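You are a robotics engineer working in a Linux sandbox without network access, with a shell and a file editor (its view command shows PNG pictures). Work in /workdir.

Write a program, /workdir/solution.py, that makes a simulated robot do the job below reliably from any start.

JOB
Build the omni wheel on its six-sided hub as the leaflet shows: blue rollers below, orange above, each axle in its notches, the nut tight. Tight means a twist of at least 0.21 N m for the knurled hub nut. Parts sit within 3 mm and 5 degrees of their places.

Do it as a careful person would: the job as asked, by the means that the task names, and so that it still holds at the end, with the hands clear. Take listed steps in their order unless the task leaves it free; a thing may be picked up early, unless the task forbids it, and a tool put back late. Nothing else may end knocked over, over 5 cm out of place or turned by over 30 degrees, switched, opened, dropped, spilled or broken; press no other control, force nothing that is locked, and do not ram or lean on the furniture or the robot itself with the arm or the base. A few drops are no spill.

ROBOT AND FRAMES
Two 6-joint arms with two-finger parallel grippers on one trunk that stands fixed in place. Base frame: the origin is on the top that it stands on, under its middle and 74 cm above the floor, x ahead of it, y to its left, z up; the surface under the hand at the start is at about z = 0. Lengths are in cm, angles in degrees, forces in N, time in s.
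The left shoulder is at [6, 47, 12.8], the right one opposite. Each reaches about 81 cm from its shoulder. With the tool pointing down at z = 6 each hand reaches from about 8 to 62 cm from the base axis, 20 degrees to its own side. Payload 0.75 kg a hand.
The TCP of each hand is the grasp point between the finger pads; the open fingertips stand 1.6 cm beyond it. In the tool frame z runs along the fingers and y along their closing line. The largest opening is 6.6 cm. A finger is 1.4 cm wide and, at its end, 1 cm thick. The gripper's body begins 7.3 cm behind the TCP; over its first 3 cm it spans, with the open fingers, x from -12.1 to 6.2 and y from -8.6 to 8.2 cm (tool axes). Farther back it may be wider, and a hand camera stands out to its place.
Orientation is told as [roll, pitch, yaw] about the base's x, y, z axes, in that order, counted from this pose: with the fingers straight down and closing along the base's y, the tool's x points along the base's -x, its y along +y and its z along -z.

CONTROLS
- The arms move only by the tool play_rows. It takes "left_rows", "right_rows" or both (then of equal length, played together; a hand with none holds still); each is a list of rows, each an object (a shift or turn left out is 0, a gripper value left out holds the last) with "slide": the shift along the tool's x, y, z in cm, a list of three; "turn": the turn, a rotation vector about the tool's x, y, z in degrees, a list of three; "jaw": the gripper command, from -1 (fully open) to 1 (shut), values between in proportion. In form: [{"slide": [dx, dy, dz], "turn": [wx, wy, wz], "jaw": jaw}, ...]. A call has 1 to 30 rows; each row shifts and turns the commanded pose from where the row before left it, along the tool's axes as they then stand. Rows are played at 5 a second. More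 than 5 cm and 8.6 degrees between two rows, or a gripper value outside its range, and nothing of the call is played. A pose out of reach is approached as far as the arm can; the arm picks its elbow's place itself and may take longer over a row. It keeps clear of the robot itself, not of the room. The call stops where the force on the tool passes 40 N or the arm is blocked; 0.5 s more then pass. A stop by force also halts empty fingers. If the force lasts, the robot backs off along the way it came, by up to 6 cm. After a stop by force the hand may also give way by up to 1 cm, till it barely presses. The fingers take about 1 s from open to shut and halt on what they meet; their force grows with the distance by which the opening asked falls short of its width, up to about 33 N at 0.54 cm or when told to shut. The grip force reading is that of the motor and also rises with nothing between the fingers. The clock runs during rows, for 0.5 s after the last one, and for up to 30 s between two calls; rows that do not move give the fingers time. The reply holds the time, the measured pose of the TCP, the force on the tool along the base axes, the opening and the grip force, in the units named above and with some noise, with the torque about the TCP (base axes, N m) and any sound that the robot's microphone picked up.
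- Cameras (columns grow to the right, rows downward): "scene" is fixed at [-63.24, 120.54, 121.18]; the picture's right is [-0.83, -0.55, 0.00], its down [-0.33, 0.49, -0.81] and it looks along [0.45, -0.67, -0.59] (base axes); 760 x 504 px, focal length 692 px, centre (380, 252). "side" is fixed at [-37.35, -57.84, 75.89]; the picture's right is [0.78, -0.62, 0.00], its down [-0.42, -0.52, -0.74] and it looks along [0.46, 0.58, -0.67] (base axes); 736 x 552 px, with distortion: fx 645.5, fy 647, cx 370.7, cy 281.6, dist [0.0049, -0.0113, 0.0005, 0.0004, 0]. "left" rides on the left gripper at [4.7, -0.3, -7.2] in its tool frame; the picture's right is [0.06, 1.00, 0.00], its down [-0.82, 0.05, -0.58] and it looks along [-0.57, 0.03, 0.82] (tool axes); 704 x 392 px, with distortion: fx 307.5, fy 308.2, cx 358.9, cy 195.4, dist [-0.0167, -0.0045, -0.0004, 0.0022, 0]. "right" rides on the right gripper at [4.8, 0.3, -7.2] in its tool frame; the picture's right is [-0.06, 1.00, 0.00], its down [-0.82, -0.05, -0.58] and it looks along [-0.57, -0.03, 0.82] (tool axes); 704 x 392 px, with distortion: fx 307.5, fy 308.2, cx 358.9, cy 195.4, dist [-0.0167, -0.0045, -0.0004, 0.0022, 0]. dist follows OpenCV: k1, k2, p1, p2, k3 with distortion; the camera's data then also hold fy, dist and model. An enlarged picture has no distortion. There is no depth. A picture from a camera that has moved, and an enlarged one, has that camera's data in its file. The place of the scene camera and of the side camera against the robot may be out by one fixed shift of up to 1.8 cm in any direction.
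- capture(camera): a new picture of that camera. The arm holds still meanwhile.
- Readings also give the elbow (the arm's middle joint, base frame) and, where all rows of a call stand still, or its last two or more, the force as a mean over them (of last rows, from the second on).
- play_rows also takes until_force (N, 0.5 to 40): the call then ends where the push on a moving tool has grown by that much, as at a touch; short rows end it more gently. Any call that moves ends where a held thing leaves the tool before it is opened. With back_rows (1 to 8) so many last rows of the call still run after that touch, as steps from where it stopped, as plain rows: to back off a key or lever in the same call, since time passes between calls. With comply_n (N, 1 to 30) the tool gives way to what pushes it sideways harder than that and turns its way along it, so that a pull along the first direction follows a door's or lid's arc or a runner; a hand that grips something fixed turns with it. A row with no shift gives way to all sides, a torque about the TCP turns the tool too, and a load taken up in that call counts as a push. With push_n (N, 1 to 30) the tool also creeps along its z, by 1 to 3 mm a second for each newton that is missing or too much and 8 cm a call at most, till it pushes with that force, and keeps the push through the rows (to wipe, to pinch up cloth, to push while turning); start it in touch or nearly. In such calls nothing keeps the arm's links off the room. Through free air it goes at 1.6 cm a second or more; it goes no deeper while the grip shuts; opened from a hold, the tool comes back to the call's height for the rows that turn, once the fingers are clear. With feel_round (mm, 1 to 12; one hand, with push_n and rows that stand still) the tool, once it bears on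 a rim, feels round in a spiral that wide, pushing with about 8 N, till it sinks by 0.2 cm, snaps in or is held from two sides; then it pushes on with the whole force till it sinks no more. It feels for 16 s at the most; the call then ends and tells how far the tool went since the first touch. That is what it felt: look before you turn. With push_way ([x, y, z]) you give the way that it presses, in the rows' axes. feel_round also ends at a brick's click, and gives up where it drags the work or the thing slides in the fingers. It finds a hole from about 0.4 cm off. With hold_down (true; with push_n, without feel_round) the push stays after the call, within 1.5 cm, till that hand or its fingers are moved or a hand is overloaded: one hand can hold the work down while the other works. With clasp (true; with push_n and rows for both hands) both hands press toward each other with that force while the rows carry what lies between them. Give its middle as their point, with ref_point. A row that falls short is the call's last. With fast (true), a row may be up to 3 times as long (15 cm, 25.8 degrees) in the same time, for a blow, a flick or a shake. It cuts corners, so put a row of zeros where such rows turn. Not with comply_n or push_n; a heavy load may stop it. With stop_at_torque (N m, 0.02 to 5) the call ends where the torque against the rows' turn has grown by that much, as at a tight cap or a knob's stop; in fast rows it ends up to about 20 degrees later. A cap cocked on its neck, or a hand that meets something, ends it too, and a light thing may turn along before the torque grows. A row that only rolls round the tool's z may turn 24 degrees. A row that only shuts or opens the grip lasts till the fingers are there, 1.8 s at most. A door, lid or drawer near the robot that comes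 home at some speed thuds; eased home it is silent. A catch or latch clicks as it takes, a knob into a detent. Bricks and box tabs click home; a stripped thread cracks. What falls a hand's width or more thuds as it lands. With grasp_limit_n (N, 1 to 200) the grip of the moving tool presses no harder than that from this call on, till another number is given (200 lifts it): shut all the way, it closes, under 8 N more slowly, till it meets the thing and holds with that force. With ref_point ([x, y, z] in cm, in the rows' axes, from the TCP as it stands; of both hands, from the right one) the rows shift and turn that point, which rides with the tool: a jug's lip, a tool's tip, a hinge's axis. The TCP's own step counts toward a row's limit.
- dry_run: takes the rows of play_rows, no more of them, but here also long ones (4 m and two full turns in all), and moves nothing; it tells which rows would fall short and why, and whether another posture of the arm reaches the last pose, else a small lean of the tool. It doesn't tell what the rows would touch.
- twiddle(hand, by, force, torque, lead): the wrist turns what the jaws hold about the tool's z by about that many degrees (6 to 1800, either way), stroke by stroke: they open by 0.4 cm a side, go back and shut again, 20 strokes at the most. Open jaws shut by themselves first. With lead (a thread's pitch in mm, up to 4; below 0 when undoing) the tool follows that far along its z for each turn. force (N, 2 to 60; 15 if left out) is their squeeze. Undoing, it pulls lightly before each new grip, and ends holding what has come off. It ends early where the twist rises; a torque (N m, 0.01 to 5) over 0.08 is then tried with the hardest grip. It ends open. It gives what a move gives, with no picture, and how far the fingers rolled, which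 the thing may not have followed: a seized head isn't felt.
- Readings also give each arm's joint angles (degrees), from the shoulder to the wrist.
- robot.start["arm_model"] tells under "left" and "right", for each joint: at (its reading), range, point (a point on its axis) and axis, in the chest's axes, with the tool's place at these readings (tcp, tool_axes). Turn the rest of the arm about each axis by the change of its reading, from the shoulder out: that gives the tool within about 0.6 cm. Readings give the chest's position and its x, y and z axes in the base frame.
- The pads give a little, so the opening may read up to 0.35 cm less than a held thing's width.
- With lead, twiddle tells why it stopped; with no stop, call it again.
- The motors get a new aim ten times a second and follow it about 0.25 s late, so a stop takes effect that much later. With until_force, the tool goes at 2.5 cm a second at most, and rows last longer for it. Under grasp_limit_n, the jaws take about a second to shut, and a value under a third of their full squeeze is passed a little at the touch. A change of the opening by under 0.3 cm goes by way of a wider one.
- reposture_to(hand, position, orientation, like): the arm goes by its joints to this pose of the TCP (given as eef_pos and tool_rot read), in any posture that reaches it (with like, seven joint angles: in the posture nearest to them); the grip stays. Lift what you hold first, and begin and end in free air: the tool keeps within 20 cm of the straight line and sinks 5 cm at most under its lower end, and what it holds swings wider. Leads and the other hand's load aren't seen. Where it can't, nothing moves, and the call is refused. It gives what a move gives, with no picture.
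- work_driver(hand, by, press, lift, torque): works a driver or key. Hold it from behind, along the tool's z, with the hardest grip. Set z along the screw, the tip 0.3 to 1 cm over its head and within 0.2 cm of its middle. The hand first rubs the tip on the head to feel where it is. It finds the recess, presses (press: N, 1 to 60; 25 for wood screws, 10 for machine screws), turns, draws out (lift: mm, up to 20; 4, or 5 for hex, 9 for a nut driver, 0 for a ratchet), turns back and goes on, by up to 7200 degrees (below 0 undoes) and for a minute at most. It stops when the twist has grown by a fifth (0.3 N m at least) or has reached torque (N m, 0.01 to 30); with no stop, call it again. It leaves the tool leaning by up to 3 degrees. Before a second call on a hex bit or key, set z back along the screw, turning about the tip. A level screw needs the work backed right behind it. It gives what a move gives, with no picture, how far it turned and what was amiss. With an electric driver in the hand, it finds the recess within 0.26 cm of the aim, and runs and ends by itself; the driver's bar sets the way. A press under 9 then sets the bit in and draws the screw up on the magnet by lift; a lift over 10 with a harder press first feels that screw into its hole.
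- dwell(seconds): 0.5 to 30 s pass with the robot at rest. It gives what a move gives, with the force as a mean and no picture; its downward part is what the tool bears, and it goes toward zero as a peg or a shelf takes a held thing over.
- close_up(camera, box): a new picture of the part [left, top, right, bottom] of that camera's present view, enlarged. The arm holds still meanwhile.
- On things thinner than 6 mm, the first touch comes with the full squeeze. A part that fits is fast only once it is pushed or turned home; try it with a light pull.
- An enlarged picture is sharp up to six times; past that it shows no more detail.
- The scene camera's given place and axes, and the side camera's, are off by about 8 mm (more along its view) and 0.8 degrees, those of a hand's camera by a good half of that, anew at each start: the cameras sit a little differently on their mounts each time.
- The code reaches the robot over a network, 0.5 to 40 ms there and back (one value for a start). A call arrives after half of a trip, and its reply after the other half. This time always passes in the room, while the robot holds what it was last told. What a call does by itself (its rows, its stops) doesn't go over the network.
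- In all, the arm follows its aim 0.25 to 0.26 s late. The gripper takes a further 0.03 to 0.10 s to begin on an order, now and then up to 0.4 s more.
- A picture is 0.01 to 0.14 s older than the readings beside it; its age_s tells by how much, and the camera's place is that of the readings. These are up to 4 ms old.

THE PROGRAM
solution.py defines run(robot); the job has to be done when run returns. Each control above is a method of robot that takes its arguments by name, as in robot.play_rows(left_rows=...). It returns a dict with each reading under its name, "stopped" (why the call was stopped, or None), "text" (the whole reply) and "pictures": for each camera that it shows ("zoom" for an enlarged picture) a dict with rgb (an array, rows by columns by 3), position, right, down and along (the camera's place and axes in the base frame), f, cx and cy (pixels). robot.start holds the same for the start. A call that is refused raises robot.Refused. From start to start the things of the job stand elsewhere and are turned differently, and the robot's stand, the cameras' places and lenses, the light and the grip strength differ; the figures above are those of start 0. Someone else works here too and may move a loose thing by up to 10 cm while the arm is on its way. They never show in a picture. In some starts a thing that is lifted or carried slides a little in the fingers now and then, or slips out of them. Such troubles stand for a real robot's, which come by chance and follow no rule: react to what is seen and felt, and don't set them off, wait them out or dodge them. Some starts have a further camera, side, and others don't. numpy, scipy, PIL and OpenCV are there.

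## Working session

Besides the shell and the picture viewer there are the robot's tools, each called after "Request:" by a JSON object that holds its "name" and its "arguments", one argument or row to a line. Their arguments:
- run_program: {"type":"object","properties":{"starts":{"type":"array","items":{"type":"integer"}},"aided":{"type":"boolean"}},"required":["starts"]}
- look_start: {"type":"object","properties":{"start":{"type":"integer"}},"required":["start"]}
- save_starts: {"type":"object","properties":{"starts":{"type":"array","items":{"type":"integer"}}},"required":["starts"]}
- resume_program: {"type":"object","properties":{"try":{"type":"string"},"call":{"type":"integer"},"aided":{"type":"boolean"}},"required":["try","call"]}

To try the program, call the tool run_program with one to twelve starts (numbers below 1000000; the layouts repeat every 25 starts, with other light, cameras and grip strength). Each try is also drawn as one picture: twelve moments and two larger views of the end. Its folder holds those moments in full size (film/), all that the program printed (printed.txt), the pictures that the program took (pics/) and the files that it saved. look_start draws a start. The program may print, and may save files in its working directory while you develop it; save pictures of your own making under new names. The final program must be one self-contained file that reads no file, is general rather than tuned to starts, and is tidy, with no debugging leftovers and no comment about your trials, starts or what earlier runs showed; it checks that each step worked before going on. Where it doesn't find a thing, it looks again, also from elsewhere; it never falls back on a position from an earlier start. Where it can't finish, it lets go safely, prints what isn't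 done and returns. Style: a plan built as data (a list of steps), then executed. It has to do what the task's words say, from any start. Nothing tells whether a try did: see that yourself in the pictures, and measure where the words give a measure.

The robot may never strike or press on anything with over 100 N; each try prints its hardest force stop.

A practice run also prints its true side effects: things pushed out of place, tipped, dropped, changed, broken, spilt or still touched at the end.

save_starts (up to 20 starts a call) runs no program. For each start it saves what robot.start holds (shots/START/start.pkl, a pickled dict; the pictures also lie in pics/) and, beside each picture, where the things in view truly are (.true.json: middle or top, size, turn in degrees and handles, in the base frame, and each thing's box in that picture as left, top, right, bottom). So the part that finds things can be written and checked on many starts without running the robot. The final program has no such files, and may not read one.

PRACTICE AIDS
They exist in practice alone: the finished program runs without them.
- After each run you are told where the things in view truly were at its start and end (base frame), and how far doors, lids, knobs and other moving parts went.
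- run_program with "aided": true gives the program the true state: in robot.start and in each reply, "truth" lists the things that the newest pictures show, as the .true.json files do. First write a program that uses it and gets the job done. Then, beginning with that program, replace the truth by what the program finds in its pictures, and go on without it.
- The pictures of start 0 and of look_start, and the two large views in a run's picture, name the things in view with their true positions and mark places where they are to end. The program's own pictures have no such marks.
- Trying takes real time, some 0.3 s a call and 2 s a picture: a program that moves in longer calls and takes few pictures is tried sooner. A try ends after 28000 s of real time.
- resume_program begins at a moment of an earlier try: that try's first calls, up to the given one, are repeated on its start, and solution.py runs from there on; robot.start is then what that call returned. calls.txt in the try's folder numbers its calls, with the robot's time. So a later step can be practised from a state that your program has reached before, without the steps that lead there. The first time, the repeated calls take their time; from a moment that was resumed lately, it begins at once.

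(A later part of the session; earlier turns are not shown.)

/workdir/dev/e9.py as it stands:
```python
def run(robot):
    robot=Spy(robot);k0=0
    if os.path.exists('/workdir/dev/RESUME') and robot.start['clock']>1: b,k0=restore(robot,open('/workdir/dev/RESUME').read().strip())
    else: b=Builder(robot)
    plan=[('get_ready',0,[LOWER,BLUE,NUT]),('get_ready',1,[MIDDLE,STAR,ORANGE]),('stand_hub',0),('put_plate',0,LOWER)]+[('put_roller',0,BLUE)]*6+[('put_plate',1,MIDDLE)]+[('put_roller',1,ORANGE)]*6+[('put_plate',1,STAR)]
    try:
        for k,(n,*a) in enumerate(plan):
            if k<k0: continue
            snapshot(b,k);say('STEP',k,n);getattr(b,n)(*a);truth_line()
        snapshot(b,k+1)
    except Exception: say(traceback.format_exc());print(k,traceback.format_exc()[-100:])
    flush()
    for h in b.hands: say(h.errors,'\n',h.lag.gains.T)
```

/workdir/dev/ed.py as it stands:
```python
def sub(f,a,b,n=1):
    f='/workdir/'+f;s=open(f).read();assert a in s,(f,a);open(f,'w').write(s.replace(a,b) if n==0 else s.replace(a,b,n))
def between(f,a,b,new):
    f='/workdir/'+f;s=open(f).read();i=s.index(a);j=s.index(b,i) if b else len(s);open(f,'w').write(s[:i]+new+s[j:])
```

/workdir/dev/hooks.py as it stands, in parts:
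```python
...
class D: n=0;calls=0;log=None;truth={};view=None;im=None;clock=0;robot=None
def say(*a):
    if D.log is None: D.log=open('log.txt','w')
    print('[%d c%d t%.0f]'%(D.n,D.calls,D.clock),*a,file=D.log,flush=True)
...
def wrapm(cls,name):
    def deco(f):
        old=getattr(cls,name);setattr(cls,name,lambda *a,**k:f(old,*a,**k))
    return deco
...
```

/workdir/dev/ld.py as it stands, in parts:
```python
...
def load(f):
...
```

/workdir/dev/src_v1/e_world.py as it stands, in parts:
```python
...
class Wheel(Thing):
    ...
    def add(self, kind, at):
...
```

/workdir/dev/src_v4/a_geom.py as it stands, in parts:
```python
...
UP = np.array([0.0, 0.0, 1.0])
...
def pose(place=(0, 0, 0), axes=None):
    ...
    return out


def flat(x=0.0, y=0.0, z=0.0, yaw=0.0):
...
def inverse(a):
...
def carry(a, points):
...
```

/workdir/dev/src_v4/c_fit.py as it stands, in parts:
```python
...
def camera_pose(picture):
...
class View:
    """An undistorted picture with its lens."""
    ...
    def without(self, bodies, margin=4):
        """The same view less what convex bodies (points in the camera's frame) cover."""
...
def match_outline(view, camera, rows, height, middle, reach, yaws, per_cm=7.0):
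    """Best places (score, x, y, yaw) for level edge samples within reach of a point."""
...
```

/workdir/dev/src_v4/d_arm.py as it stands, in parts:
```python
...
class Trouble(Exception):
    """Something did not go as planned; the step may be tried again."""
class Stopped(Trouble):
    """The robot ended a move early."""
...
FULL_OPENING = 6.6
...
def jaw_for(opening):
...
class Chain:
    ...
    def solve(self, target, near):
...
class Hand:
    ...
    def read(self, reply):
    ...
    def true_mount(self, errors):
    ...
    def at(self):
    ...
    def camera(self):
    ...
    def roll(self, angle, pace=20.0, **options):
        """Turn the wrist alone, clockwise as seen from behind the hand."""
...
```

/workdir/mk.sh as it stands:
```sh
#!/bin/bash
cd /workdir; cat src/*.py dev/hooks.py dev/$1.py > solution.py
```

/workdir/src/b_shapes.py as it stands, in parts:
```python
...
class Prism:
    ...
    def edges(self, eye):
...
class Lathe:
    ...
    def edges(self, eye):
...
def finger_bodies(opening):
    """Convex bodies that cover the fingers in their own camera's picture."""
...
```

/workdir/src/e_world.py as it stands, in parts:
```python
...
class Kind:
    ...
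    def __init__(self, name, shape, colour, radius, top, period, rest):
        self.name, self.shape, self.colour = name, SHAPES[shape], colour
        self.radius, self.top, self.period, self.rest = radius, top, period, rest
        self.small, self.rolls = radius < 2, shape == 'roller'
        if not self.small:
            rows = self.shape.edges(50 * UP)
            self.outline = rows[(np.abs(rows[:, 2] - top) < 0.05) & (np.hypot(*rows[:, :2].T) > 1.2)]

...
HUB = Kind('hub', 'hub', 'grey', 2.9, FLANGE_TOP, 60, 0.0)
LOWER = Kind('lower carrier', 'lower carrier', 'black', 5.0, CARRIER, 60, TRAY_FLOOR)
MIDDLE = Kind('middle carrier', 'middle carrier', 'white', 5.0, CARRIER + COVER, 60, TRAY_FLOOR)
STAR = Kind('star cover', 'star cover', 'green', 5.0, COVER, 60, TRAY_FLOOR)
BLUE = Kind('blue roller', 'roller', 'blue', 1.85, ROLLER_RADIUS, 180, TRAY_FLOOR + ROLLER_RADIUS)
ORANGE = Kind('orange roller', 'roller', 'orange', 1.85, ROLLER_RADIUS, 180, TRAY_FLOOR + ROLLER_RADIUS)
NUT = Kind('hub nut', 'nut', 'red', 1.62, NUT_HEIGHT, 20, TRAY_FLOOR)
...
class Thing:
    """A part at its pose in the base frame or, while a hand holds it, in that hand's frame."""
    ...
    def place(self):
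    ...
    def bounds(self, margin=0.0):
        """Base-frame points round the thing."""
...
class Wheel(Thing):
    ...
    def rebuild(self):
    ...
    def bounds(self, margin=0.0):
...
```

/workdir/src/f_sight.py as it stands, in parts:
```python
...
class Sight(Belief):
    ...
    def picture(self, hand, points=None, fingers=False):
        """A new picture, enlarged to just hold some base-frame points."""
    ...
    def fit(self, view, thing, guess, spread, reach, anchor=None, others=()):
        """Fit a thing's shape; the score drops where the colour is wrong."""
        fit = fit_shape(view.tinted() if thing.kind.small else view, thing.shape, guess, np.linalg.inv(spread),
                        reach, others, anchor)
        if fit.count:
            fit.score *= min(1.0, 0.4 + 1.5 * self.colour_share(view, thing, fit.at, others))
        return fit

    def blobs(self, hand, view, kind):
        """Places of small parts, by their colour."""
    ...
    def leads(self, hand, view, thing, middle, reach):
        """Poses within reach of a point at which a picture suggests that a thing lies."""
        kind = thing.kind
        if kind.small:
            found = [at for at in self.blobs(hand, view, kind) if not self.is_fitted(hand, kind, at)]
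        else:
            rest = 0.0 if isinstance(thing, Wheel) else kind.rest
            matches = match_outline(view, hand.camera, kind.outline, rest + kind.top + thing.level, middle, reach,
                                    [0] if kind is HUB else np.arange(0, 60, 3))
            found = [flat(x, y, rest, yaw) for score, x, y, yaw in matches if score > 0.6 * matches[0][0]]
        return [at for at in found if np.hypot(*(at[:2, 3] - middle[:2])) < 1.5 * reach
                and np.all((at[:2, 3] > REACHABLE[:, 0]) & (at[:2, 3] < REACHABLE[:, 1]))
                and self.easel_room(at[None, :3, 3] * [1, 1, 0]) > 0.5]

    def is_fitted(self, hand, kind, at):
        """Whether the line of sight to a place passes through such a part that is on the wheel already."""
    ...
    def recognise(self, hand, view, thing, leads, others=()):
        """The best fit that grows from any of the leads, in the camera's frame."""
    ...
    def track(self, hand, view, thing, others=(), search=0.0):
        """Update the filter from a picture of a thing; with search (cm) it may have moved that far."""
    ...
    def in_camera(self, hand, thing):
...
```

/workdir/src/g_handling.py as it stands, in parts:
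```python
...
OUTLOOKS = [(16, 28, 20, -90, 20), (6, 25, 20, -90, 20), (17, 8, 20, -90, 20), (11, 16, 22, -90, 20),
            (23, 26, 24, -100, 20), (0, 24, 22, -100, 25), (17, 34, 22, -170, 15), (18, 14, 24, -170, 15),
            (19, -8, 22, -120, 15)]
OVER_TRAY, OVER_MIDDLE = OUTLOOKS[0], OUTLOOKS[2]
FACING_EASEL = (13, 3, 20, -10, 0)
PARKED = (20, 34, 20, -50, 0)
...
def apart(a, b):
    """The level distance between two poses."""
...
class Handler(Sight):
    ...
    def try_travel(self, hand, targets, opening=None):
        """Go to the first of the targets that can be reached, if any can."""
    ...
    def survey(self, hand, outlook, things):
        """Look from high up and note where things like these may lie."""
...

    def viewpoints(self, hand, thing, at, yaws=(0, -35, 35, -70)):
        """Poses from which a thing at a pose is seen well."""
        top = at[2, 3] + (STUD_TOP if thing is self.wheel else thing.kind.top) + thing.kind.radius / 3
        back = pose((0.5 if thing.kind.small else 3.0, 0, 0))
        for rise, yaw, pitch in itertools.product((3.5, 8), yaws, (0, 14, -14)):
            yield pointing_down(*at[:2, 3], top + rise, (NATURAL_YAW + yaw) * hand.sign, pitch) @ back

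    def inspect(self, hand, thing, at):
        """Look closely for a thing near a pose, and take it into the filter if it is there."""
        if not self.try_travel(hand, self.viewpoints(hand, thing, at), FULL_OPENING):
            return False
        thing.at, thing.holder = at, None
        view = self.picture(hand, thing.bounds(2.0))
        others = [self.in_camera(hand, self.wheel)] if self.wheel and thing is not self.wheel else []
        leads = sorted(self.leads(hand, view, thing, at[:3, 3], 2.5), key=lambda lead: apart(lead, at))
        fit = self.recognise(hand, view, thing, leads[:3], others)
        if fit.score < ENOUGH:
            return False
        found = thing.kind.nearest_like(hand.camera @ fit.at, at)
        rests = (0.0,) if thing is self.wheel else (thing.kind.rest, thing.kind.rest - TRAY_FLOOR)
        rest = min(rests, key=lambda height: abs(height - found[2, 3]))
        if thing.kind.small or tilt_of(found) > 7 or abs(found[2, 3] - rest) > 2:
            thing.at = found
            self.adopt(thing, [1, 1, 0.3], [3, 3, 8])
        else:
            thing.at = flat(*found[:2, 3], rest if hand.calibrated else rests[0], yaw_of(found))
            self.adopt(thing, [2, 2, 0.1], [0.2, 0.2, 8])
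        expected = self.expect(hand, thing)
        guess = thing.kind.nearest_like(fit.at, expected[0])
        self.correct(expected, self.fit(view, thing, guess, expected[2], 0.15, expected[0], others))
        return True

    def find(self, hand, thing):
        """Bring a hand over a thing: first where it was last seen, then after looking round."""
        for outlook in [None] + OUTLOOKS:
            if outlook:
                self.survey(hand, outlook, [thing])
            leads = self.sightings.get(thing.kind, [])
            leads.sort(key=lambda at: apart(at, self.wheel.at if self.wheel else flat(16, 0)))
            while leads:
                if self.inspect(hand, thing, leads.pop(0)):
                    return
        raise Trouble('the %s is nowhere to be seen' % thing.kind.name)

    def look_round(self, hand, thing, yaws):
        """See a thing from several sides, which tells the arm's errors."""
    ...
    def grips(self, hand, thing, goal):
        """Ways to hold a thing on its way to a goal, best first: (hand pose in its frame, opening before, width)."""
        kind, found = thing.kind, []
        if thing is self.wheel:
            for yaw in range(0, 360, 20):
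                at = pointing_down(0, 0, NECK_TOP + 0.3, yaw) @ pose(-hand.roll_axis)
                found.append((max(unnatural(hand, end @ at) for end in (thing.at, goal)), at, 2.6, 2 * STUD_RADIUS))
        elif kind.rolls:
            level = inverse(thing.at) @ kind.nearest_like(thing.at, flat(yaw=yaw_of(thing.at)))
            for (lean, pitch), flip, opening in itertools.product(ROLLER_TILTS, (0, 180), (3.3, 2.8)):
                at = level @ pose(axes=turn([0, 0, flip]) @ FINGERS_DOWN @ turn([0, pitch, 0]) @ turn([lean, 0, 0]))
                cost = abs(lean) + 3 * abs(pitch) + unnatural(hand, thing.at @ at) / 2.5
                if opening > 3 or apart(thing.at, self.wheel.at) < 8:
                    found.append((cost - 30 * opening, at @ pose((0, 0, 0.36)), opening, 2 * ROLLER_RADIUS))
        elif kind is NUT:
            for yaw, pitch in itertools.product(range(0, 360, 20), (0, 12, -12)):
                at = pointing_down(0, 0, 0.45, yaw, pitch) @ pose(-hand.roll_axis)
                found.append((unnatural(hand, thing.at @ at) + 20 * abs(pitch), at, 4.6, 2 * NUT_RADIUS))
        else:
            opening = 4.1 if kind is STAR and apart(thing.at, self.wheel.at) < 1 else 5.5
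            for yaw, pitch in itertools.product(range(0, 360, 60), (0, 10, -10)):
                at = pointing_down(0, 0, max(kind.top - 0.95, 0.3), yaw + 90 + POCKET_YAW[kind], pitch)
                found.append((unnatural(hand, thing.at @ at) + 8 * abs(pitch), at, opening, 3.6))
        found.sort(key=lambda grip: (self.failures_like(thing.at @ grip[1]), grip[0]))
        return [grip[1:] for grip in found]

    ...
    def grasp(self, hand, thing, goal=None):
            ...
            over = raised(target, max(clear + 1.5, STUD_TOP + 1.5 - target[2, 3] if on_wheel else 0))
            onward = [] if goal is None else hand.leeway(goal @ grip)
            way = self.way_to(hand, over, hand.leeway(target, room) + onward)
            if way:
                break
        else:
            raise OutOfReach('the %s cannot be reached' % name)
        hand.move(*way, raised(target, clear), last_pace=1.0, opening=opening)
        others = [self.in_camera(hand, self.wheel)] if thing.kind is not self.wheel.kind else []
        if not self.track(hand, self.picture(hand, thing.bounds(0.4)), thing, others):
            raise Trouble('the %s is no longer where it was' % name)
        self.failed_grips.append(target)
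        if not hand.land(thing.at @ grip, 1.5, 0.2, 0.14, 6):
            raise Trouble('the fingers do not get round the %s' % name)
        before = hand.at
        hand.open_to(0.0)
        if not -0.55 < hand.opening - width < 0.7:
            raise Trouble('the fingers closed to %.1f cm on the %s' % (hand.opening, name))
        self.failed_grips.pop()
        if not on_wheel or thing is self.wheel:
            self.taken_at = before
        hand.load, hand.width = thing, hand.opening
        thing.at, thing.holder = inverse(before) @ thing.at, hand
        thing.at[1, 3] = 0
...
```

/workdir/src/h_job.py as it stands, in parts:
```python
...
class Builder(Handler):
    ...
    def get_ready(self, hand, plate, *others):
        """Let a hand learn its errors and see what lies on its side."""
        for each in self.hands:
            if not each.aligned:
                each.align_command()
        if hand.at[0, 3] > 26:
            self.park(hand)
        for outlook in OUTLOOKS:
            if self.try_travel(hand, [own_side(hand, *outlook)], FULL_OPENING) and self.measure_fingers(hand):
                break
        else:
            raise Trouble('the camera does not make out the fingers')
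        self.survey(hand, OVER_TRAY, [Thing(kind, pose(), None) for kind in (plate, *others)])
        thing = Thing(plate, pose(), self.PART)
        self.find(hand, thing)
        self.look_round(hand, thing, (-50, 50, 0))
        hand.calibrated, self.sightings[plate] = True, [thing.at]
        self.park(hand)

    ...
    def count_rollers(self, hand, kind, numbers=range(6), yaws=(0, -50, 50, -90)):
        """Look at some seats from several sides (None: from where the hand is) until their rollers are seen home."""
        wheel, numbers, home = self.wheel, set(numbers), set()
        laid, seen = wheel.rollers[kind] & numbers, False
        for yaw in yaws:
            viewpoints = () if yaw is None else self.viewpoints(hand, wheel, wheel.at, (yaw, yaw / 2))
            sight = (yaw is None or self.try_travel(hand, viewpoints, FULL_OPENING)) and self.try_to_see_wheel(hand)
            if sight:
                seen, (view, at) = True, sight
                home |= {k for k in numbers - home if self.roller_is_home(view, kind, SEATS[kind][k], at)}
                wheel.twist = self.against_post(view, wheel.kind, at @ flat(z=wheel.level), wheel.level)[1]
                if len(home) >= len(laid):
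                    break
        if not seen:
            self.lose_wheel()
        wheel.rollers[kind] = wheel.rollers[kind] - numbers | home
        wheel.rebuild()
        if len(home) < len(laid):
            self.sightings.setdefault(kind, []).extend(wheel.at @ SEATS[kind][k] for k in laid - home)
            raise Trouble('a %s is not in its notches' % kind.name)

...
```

View /workdir/v/m.png

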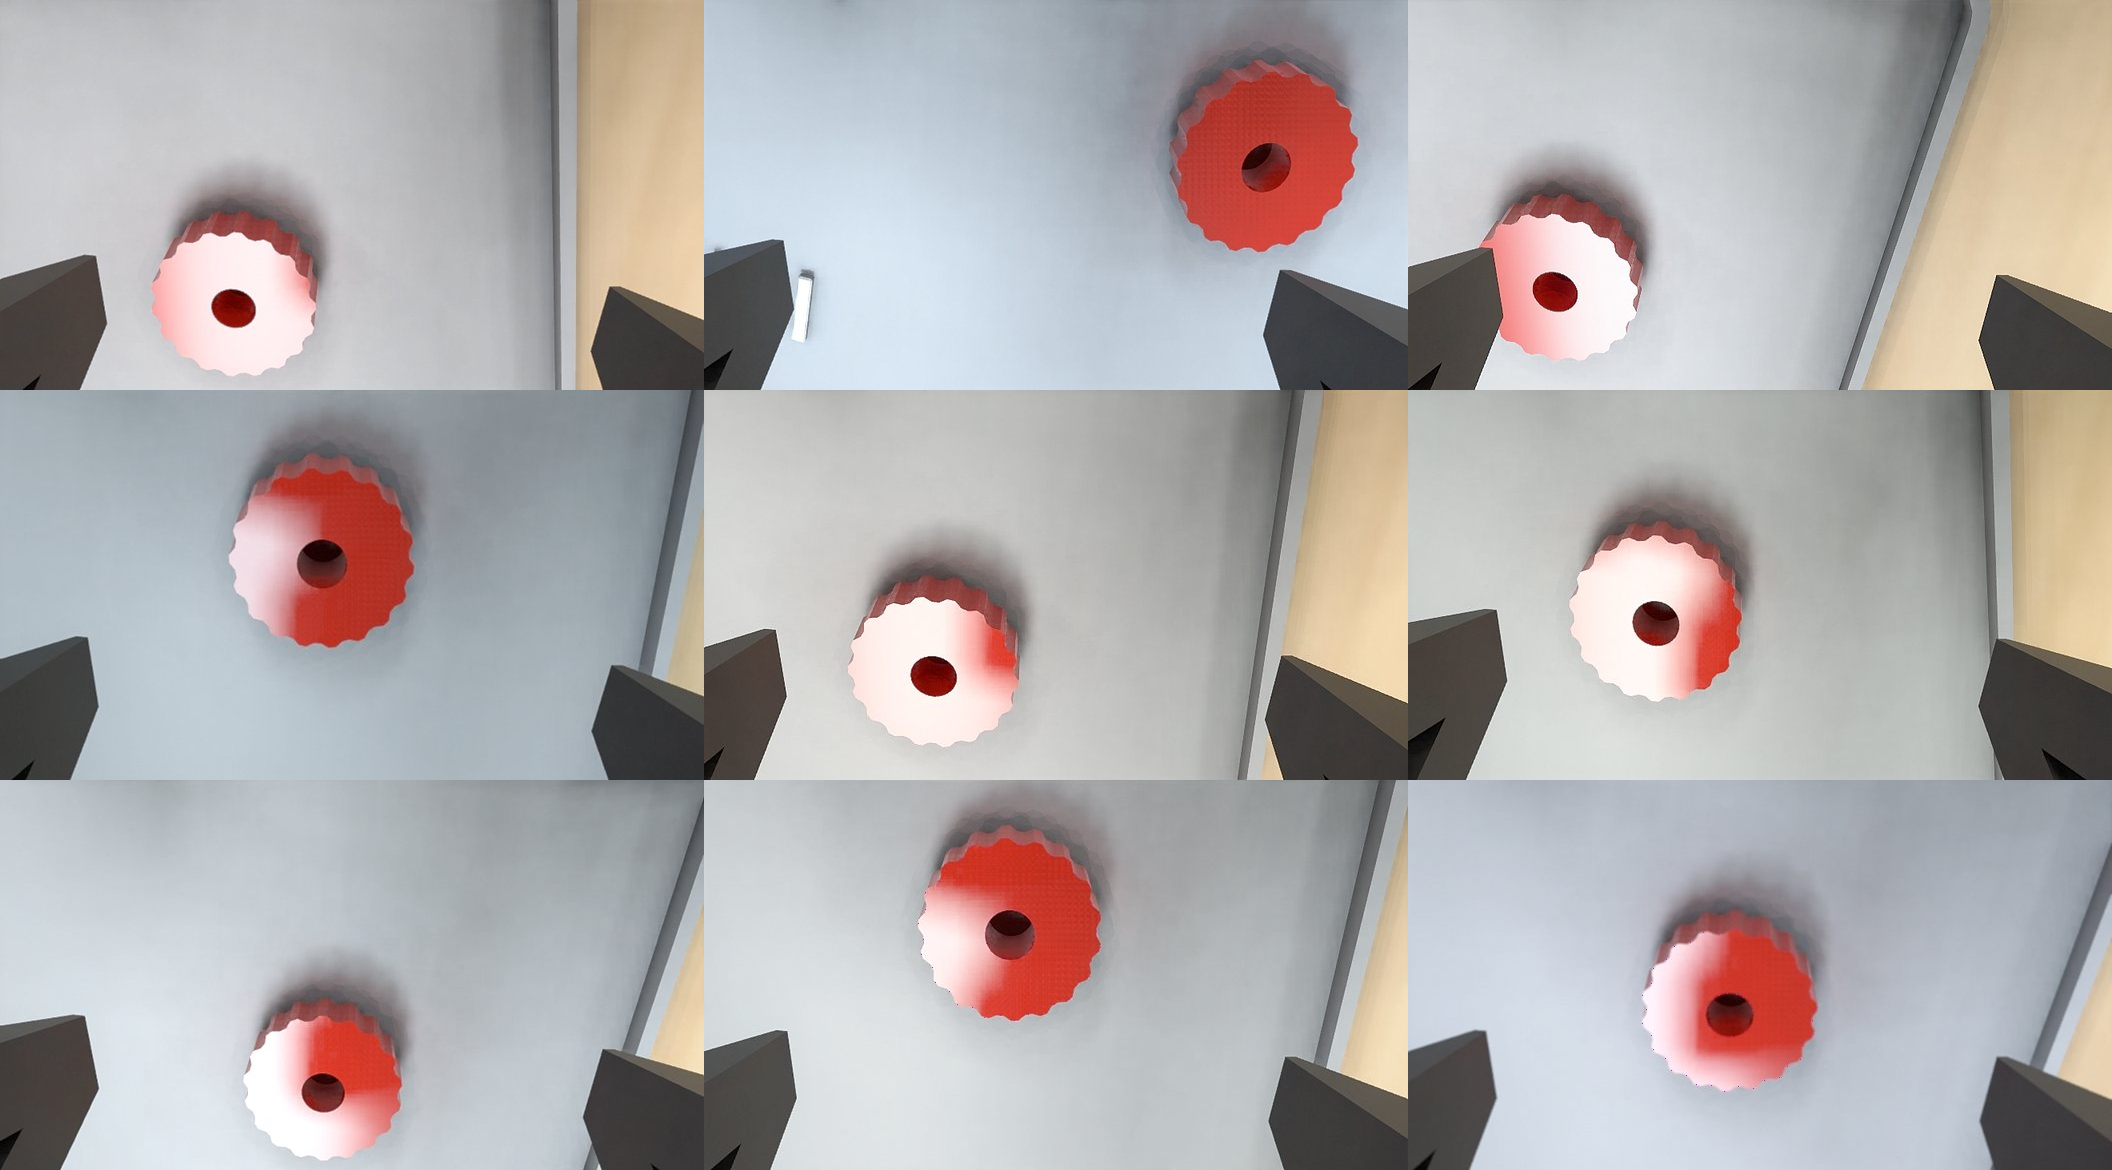

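```bash
cd /workdir; cat > /tmp/p.py <<'EOF'
import sys; sys.path.insert(0,'/workdir/dev')
from ed import *
E='src/e_world.py';F='src/f_sight.py';G='src/g_handling.py';H='src/h_job.py'
sub(E,'''        if not self.small:
            rows = self.shape.edges(50 * UP)''','''        if not self.rolls:
            rows = self.shape.edges(50 * UP)''')
sub(F,'''        """Fit a thing's shape; the score drops where the colour is wrong."""''',
'''        """Fit a thing's shape; the score drops where the colour is wrong, but for the nut, whose top may glare."""''')
sub(F,'''        if fit.count:
            fit.score *=''','''        if fit.count and thing.kind is not NUT:
            fit.score *=''')
sub(F,'''        kind = thing.kind
        if kind.small:
            found = [at for at in self.blobs(hand, view, kind) if not self.is_fitted(hand, kind, at)]
        else:
            rest = 0.0 if isinstance(thing, Wheel) else kind.rest
            matches = match_outline(view, hand.camera, kind.outline, rest + kind.top + thing.level, middle, reach,
                                    [0] if kind is HUB else np.arange(0, 60, 3))
            found = [flat(x, y, rest, yaw) for score, x, y, yaw in matches if score > 0.6 * matches[0][0]]
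''','''        kind, found = thing.kind, []
        if not kind.small or (kind is NUT and reach < 5):
            rest = 0.0 if isinstance(thing, Wheel) else kind.rest
            matches = match_outline(view, hand.camera, kind.outline, rest + kind.top + thing.level, middle, reach,
                                    [0] if kind in (HUB, NUT) else np.arange(0, 60, 3))
            found += [flat(x, y, rest, yaw) for score, x, y, yaw in matches if score > 0.6 * matches[0][0]]
        if kind.small:
            found += [at for at in self.blobs(hand, view, kind) if not self.is_fitted(hand, kind, at)]
''')
sub(G,'''    def viewpoints(self, hand, thing, at, yaws=(0, -35, 35, -70)):''','''    def viewpoints(self, hand, thing, at, yaws):''')
sub(G,'''    def inspect(self, hand, thing, at):
        """Look closely for a thing near a pose, and take it into the filter if it is there."""
        if not self.try_travel(hand, self.viewpoints(hand, thing, at), FULL_OPENING):
''','''    def inspect(self, hand, thing, at, looks=0):
        """Look closely for a thing near a pose, from a new side after earlier looks; take it into the filter."""
        if not self.try_travel(hand, self.viewpoints(hand, thing, at, np.roll(LOOKING_YAWS, -looks)), FULL_OPENING):
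''')
sub(G,'''        for outlook in [None] + OUTLOOKS:''','''        for looks, outlook in enumerate([None] + OUTLOOKS):''')
sub(G,'''                if self.inspect(hand, thing, leads.pop(0)):''','''                if self.inspect(hand, thing, leads.pop(0), looks):''')
sub(G,'''FACING_EASEL =''','''LOOKING_YAWS = (0, -35, 35, -70)
FACING_EASEL =''')
sub(G,'''        others = [self.in_camera(hand, self.wheel)] if thing.kind is not self.wheel.kind else []
        if not self.track(hand, self.picture(hand, thing.bounds(0.4)), thing, others):
            raise Trouble('the %s is no longer where it was' % name)
        self.failed_grips.append(target)
''','''        self.failed_grips.append(target)
        others = [self.in_camera(hand, self.wheel)] if thing.kind is not self.wheel.kind else []
        if not self.track(hand, self.picture(hand, thing.bounds(0.4)), thing, others):
            raise Trouble('the %s is no longer where it was' % name)
''')
sub(H,"""raise Trouble('a %s is not in its notches' % kind.name)""","""raise Trouble('one %s is not in its notches' % kind.name)""")
EOF
python /tmp/p.py; ./mk.sh full; cat > dev/off.py <<'EOF'
# offline helpers: state + picture n of a run
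import json,re
from ld import *
def zoom(run,n):
    fs=sorted(glob.glob('/workdir/runs/%s/pics/*_zoom.png'%run),key=lambda f:int(os.path.basename(f).split('_')[0]))
    f=fs[n-1];p=json.load(open(f[:-3]+'json'));p['rgb']=np.array(Image.open(f).convert('RGB'));return p
def state(run,n):
    c=int(re.search(r'^\[%d c(\d+)'%n,open('/workdir/runs/%s/log.txt'%run).read(),re.M)[1])
    f=[f for f in sorted(glob.glob('/workdir/runs/%s/state*.pkl'%run)) if int(f[-8:-4])<=c][-1]
    b=load(f[len('/workdir/runs/'):])[0]
    if b.wheel: b.wheel.rebuild()
    return b
def at_picture(b,side,p,opening=6.6):
    h=b.hands[side];h.joints=h.chain.solve(camera_pose(p)@inverse(h.mount),h.joints);h.opening=opening
    v=View(p);S.D.im=p['rgb'].copy();S.D.view=v
    return h,v.without([carry(inverse(h.true_mount(h.errors)),x) for x in finger_bodies(opening)])
EOF
cat > dev/t30.py <<'EOF'
from off import *
for run in sorted(os.path.basename(d) for d in glob.glob('/workdir/runs/04[13]_*')):
    L=open('/workdir/runs/%s/log.txt'%run).read()
    for n,ok,xyz in re.findall(r'^\[(\d+) .*inspect hub nut (\w+) \[(.*?)\]',L,re.M)[:4]:
        n=int(n);b=state(run,n);h,v=at_picture(b,0,zoom(run,n));at=pose([float(x) for x in xyz.split()])
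        t=Thing(NUT,at,None);leads=sorted(b.leads(h,v,t,at[:3,3],2.5),key=lambda l:apart(l,at));f=b.recognise(h,v,t,leads[:3])
        print(run,n,ok,len(leads),np.array(S.D.scores),(h.camera@f.at)[:3,3]-at[:3,3])
EOF
cd dev; python t30.py
```

```text
041_start0 134 True 2 [0.99] [ 0.14 -0.23  0.  ]
041_start13 126 True 2 [1.] [-0.08 -0.44  0.  ]
041_start16 127 True 3 [1.] [-0.35 -0.03  0.  ]
041_start18 124 False 2 [0.31 0.3  0.34 0.98] [-2.12 -1.99  0.02]
041_start18 126 True 3 [1.] [-0.1  -0.34  0.01]
041_start24 128 False 3 [0.16 0.16 0.16 0.08 0.09 0.08 0.09 0.09 0.09] [0.65 2.47 0.32]
041_start24 130 True 2 [1.] [-0.18 -0.24  0.03]
041_start4 142 True 2 [1.] [ 0.21 -0.31  0.02]
041_start5 124 True 2 [1.] [-0.26 -0.05  0.01]
041_start6 124 False 3 [0.13 0.13 0.14 0.11 0.11 0.1  0.17 0.19 0.17] [ 1.73  1.98 -0.68]
041_start6 126 True 3 [1.] [-0.16 -0.15 -0.04]
043_start26 126 True 2 [1.] [ 0.    0.32 -0.  ]
043_start28 123 False 1 [1.] [-0.55  1.23  0.02]
043_start28 125 True 2 [1.] [-0.13  0.16  0.01]
043_start33 123 False 2 [1.] [ 0.3   0.34 -0.1 ]
043_start33 125 False 2 [1.] [ 0.12  0.08 -0.08]
043_start33 127 False 1 [1.] [-0.12  0.08 -0.07]
043_start33 130 False 1 [0.99] [ 0.08  0.6  -0.09]
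043_start34 136 False 3 [0.39 0.38 0.39 0.38 0.33 0.37 0.99] [-0.18 -1.77  0.07]
043_start34 138 False 2 [1.] [ 0.42 -0.09  0.05]
043_start34 140 False 2 [1.] [ 0.18 -0.11  0.05]
043_start34 144 True 2 [1.] [ 0.39 -0.1   0.01]
043_start35 124 False 2 [0.3  0.34 0.33 0.99] [-2.   -1.54 -0.03]
043_start35 126 True 2 [1.] [-0.12 -0.31 -0.02]
043_start36 128 False 2 [1.] [-1.33 -0.07  0.08]
043_start36 130 True 2 [1.] [0.33 0.05 0.02]
043_start40 120 False 1 [0.38 0.37 0.34] [ 0.21 -2.9  -0.43]
043_start40 122 True 2 [1.] [-0.29 -0.08 -0.02]
043_start42 127 False 3 [0.37 0.32 0.39 0.3  0.33 0.3  0.99] [ 0.06 -1.24  0.  ]
043_start42 129 False 2 [1.] [ 0.28  0.06 -0.05]
043_start42 131 True 3 [1.] [0.26 0.12 0.04]
043_start44 122 True 3 [1.] [ 0.32 -0.05 -0.  ]
043_start45 133 False 2 [0.34 0.36 0.34 0.51 0.99] [-1.62 -0.99  0.06]
043_start45 135 False 2 [0.98] [-0.36 -0.16  0.06]
043_start45 137 False 2 [0.99] [-0.51 -0.61  0.03]
043_start45 140 False 2 [0.99] [-0.38 -0.31  0.03]
```

```bash
cd /workdir; awk '/STEP lay in orange roller 6/{p=1} /STEP put on the star/{p=0} p' runs/043_start45/log.txt | grep -vE "   fit | move " | cut -c1-200 | head -70
```

```text
[106 c528 t527] STEP lay in orange roller 6 right cpu 59
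[107 c534 t530] survey {'lower carrier': [], 'blue roller': [], 'hub nut': [[21.4, 26.7]], 'middle carrier': [], 'star cover': [[17.6, -32.9]], 'orange roller': [], 'hub': []}
[108 c538 t532] survey {'lower carrier': [], 'blue roller': [], 'hub nut': [[21.4, 26.7]], 'middle carrier': [], 'star cover': [[17.6, -32.9]], 'orange roller': [[6.2, -24.1]], 'hub': []}
[109 c542 t535]    recognise orange roller  [0.86] 0.2s
[109 c542 t535] inspect orange roller True [  6.17 -24.2    1.43] 80.5
[110 c546 t538]    track orange roller True [0.87] 0.2s
[110 c548 t541] grasp orange roller w 2.05 in hand [ 0.06  0.   -0.42]
[111 c553 t547]    track orange roller True [0.89] 0.1s
[111 c553 t547]    recognise wheel  [0.77] 0.3s
[111 c553 t547]    track wheel True [0.77] 0.7s
[111 c553 t547] see_both in hand [ 0.08 -0.01 -0.44] w 2.05 wheel [17.66 -1.52 -0.03] -95.8
[112 c556 t550]    track orange roller True [0.86] 0.1s
[112 c556 t550]    track wheel True [0.86] 0.2s
[112 c556 t550] see_both in hand [ 0.09 -0.01 -0.45] w 2.05 wheel [17.67 -1.53 -0.02] -95.8
[112 c556 t550] OFFSET [-0.02 -0.06  1.43 -0.   -0.03 -0.2 ]
[112 c557 t552] OFFSET [ 0.1   0.    0.91 -0.   -0.12 -0.07]
[113 c559 t553]    track orange roller True [0.84] 0.1s
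[113 c559 t553]    track wheel True [0.87] 0.2s
[113 c559 t553] see_both in hand [ 0.09 -0.01 -0.44] w 2.05 wheel [17.63 -1.52 -0.01] -95.6
[113 c559 t553] OFFSET [ 0.12 -0.07  0.45  0.   -0.02  0.07]
[113 c559 t553] LEAN 18 True oran dir 114 hub [17.63 -1.52]
[114 c563 t559]    recognise wheel  [0.84] 0.3s
[114 c563 t559]    track wheel True [0.84] 0.7s
[114 c563 t559] HOME False 0.83 245 x 0.11 y [-0.05 -0.05] z [0.42 0.4 ]
[114 c563 t559] TWIST [0.09 1.76] [0.81 0.81 0.81] 130
[115 c567 t562]    recognise wheel  [0.85] 0.3s
[115 c567 t562]    track wheel True [0.85] 0.7s
[115 c567 t562] HOME False 0.74 219 x 0.09 y [-0.08 -0.11] z [0.46 0.36]
[115 c567 t562] TWIST [0.13 1.36] [0.79 0.79 0.79] 127
[116 c571 t566]    recognise wheel  [0.84] 0.2s
[116 c571 t566]    track wheel True [0.84] 0.7s
[116 c571 t566] HOME False 0.71 233 x 0.13 y [-0.12 -0.08] z [0.4  0.39]
[116 c571 t566] TWIST [0.13 0.29] [0.78 0.77 0.78] 127
[117 c575 t570]    recognise wheel  [0.84] 0.2s
[117 c575 t570]    track wheel True [0.84] 0.6s
[117 c575 t570] HOME False 0.80 235 x 0.05 y [-0.12 -0.09] z [0.36 0.3 ]
[117 c575 t570] TWIST [0.07 1.94] [0.72 0.72 0.72] 128
[117 c575 t570] Trouble lay in orange roller 6 Trouble('a orange roller is not in its notches') | count_rollers:1623 < put_roller:1665
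[117 c575 t570] STEP empty the hands  cpu 66
[117 c575 t570] STEP lay in orange roller 6 right cpu 67
[118 c581 t573]    recognise orange roller  [0.3  0.46 0.3  0.31 0.72 0.35 0.71 0.25 0.71 0.71 0.47 0.47 0.47 0.3  0.35 0.47 0.71 0.25 0.71 0.31] 2.2s
[118 c581 t573] inspect orange roller True [15.87  2.19  4.92] -155.4
[119 c585 t580]    track orange roller True [0.87] 0.2s
[119 c587 t583] grasp orange roller w 2.06 in hand [ 0.04  0.   -0.33]
[120 c592 t587]    track orange roller True [0.88] 0.2s
[120 c592 t587]    track wheel True [0.85] 0.3s
[120 c592 t587] see_both in hand [ 0.01 -0.01 -0.37] w 2.06 wheel [17.64 -1.53 -0.03] -94.7
[121 c597 t593]    track orange roller True [0.83] 0.1s
[121 c597 t593]    track wheel True [0.85] 0.2s
[121 c597 t593] see_both in hand [ 0.01 -0.01 -0.37] w 2.06 wheel [17.65 -1.57 -0.03] -94.6
[121 c597 t593] OFFSET [-0.06 -0.01  1.67 -0.   -0.33 -0.2 ]
[121 c598 t594] OFFSET [-0.1  -0.08  0.95  0.   -0.33  0.02]
[122 c600 t596]    track orange roller True [0.82] 0.1s
[122 c600 t596]    track wheel True [0.88] 0.2s
[122 c600 t596] see_both in hand [-0.   -0.01 -0.35] w 2.06 wheel [17.65 -1.56 -0.01] -94.8
[122 c600 t596] OFFSET [-0.11 -0.07  0.42  0.   -0.32  0.48]
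[122 c600 t596] LEAN 18 True oran dir 115 hub [17.65 -1.56]
[123 c604 t602]    recognise wheel  [0.84] 0.3s
[123 c604 t602]    track wheel True [0.84] 0.8s
[123 c604 t602] HOME True 0.82 236 x -0.03 y [0.02 0.  ] z [-0.06 -0.04]
[123 c604 t602] TWIST [0.08 1.85] [0.79 0.79 0.78] 129
[123 c604 t602] STEP check the orange rollers right cpu 73
[124 c608 t606]    recognise wheel  [0.85] 0.3s
[124 c608 t606]    track wheel True [0.85] 0.8s
[124 c608 t606] HOME True 0.76 224 x 0.01 y [0.01 0.03] z [-0.04 -0.04]
[124 c608 t606] HOME True 0.73 206 x -0.05 y [0.01 0.08] z [-0.24  0.14]
[124 c608 t606] HOME True 0.72 219 x 0.04 y [0.06 0.02] z [-0.01 -0.07]
[124 c608 t606] HOME True 0.72 206 x -0.04 y [0.03 0.02] z [-0.06 -0.06]
[124 c608 t606] HOME True 0.78 193 x 0.11 y [0.03 0.09] z [ 0.12 -0.23]
[124 c608 t606] HOME True 0.81 224 x -0.05 y [-0.01  0.01] z [-0.12 -0.13]
```

```bash
cd /workdir; cat > /tmp/p.py <<'EOF'
import sys; sys.path.insert(0,'/workdir/dev')
from ed import *
H='src/h_job.py'
sub(H,'''        self.survey(hand, OVER_TRAY, [Thing(kind, pose(), None) for kind in (plate, *others)])
        thing = Thing(plate, pose(), self.PART)
        self.find(hand, thing)
        self.look_round(hand, thing, (-50, 50, 0))
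''','''        thing = Thing(plate, pose(), self.PART)
        self.find(hand, thing)
        self.look_round(hand, thing, (-50, 50, 0))
        self.survey(hand, OVER_TRAY, [Thing(kind, pose(), None) for kind in others])
''')
EOF
python /tmp/p.py; ./mk.sh full; cat > dev/slip.py <<'EOF'
import sys,glob,re,numpy as np
np.set_printoptions(precision=2,suppress=True)
for d in sorted(sum((glob.glob('/workdir/runs/%s*'%a) for a in sys.argv[1:]),[])):
    L=open(d+'/log.txt').read().split('\n');out=[];held=None
    for i,l in enumerate(L):
        m=re.search(r'grasp (.*?) w ',l)
        if m: held=m[1];k=0
        if 'STEP' in l: held=None
        if held and 'track '+held in l:
            m=re.search(r'inn \[(.*?)\]',L[i-1])
            if not m or 'False' in l: out.append('%s LOST'%l[:30]);continue
            v=np.array(m[1].split(),float);k+=1
            if np.linalg.norm(v[:3])>(.33 if k==1 else .12) or np.linalg.norm(v[3:])>(6 if k==1 else 2.5): out.append('%s %s#%d %s'%(l.split(']')[0]+']',held[:6],k,v))
    print(d[-11:],*out,sep='\n    ')
EOF
python dev/slip.py 041 043
```

```text
/041_start0
    [34 c206 t160] blue r#2 [ 0.01  0.01 -0.03  2.8  -0.19  0.41]
    [35 c209 t162] blue r#3 [-0.01 -0.    0.01 -3.72 -0.19  0.  ]
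    [68 c444 t331] blue r#1 [ 0.01  0.05 -0.1   7.47  0.61 -0.17]
    [69 c447 t334] blue r#2 [ 0.01 -0.01  0.06 -6.96 -0.29 -0.12]
041_start13
    [33 c187 t142] blue r#3 [-0.    0.01 -0.02  2.61  0.21 -0.03]
    [46 c256 t215] blue r#2 [-0.   -0.01  0.03 -2.68 -0.1  -0.12]
041_start16
041_start18
    [64 c330 t299] blue r#3 [ 0.   -0.    0.02 -2.77 -0.01 -0.34]
041_start24
/041_start4
    [44 c440 t234] blue r#3 [ 0.   -0.01 -0.12 -4.73 -0.57  0.02]
/041_start5
    [35 c182 t162] blue r#3 [ 0.01 -0.    0.02 -6.3  -1.26  0.96]
    [36 c187 t168] blue r#4 [-0.01  0.01 -0.01  5.87  1.04 -1.09]
    [100 c490 t472] orange#1 [-0.    0.   -0.02  6.57 -0.31 -0.26]
/041_start6
    [112 c553 t511] orange#1 [-0.01 -0.02  0.03  6.28 -0.66  0.2 ]
043_start26
    [36 c181 t163] blue r#3 [ 0.   -0.    0.01 -2.65 -0.4   0.1 ]
    [105 c510 t493] orange#1 [-0.    0.07 -0.    7.34 -0.39 -0.28]
043_start28
    [39 c210 t184] blue r#3 [-0.   -0.    0.03 -3.58 -0.46  0.29]
    [45 c262 t214] blue r#3 [ 0.01 -0.    0.04 -7.06 -1.05  0.91]
    [46 c267 t221] blue r#4 [-0.01  0.   -0.05  6.75  1.17 -0.82]
043_start33
    [33 c161 t142] blue r#3 [ 0.   -0.    0.01 -3.25 -0.05 -0.62]
    [64 c334 t296] blue r#3 [ 0.   -0.    0.01 -3.03 -0.18 -0.41]
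043_start34
    [29 c146 t125] blue r#3 [-0.   -0.01  0.01 -5.5  -0.44 -0.14]
    [30 c149 t128] blue r#4 [ 0.    0.   -0.01  5.3   0.47  0.03]
    [57 c271 t243] blue r#3 [ 0.02 -0.01 -0.01 -6.49 -0.95  1.73]
    [58 c274 t246] blue r#4 [-0.02  0.01  0.    6.44  1.77 -1.34]
    [86 c410 t381] orange#1 [-0.01  0.02 -0.04  6.53 -0.39 -0.06]
043_start35
    [61 c303 t296] blue r#3 [-0.   -0.    0.04 -3.4  -0.07 -0.34]
043_start36
043_start40
    [26 c133 t115] blue r#2 [-0.    0.01 -0.01  2.52 -0.24  0.11]
    [27 c136 t118] blue r#3 [ 0.    0.   -0.   -3.21  0.15 -0.54]
    [51 c248 t232] blue r#3 [-0.   -0.    0.   -3.16 -0.04 -0.01]
    [71 c344 t326] orange#1 [-0.01  0.15 -0.04  7.05 -0.25 -0.48]
043_start42
043_start44
043_start45
```

```bash
cd /workdir; cat > dev/e26.py <<'EOF'
# practice only: drop each kind of part once, at a moment that varies
class Inj: done=set();rng=None;plan={};n=collections.Counter();last=None;k=0
@wrapm(Hand,'play')
def _(old,h,rows,**o):
    if Inj.rng is None:
        Inj.rng=np.random.default_rng(int(abs(D.robot.start['left_joint angles'][3])*1000+abs(D.robot.start['right_eef_pos'][1])*100))
        for kind in (LOWER,BLUE,MIDDLE,ORANGE,STAR,NUT):
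            Inj.plan[kind]=(int(Inj.rng.integers(1,7)) if kind.rolls else 1,int(Inj.rng.choice([1,2,2,2])),Inj.rng.uniform(.15,1))
        say('NOTE plan',{k.name:v for k,v in Inj.plan.items()})
    t=h.load
    if t is not None and not isinstance(t,Wheel):
        if t is not Inj.last: Inj.last=t;Inj.n[t.kind]+=1;Inj.k=0
        Inj.k+=1;nth,phase,frac=Inj.plan[t.kind]
        if t.kind not in Inj.done and Inj.n[t.kind]==nth and Inj.k==phase:
            Inj.done.add(t.kind);old(h,rows[:max(1,int(len(rows)*frac))])
            old(h,[{'jaw':jaw_for(h.opening+.9)},{}]);say('NOTE DROP',t.kind.name,'at',t.place[:3,3]);old(h,[{'jaw':1},{},{}])
            h.command,h.aligned=h.reading,False
            raise Stopped('left the tool')
    return old(h,rows,**o)
EOF
./mk.sh e26
```

```text
(no output)
```

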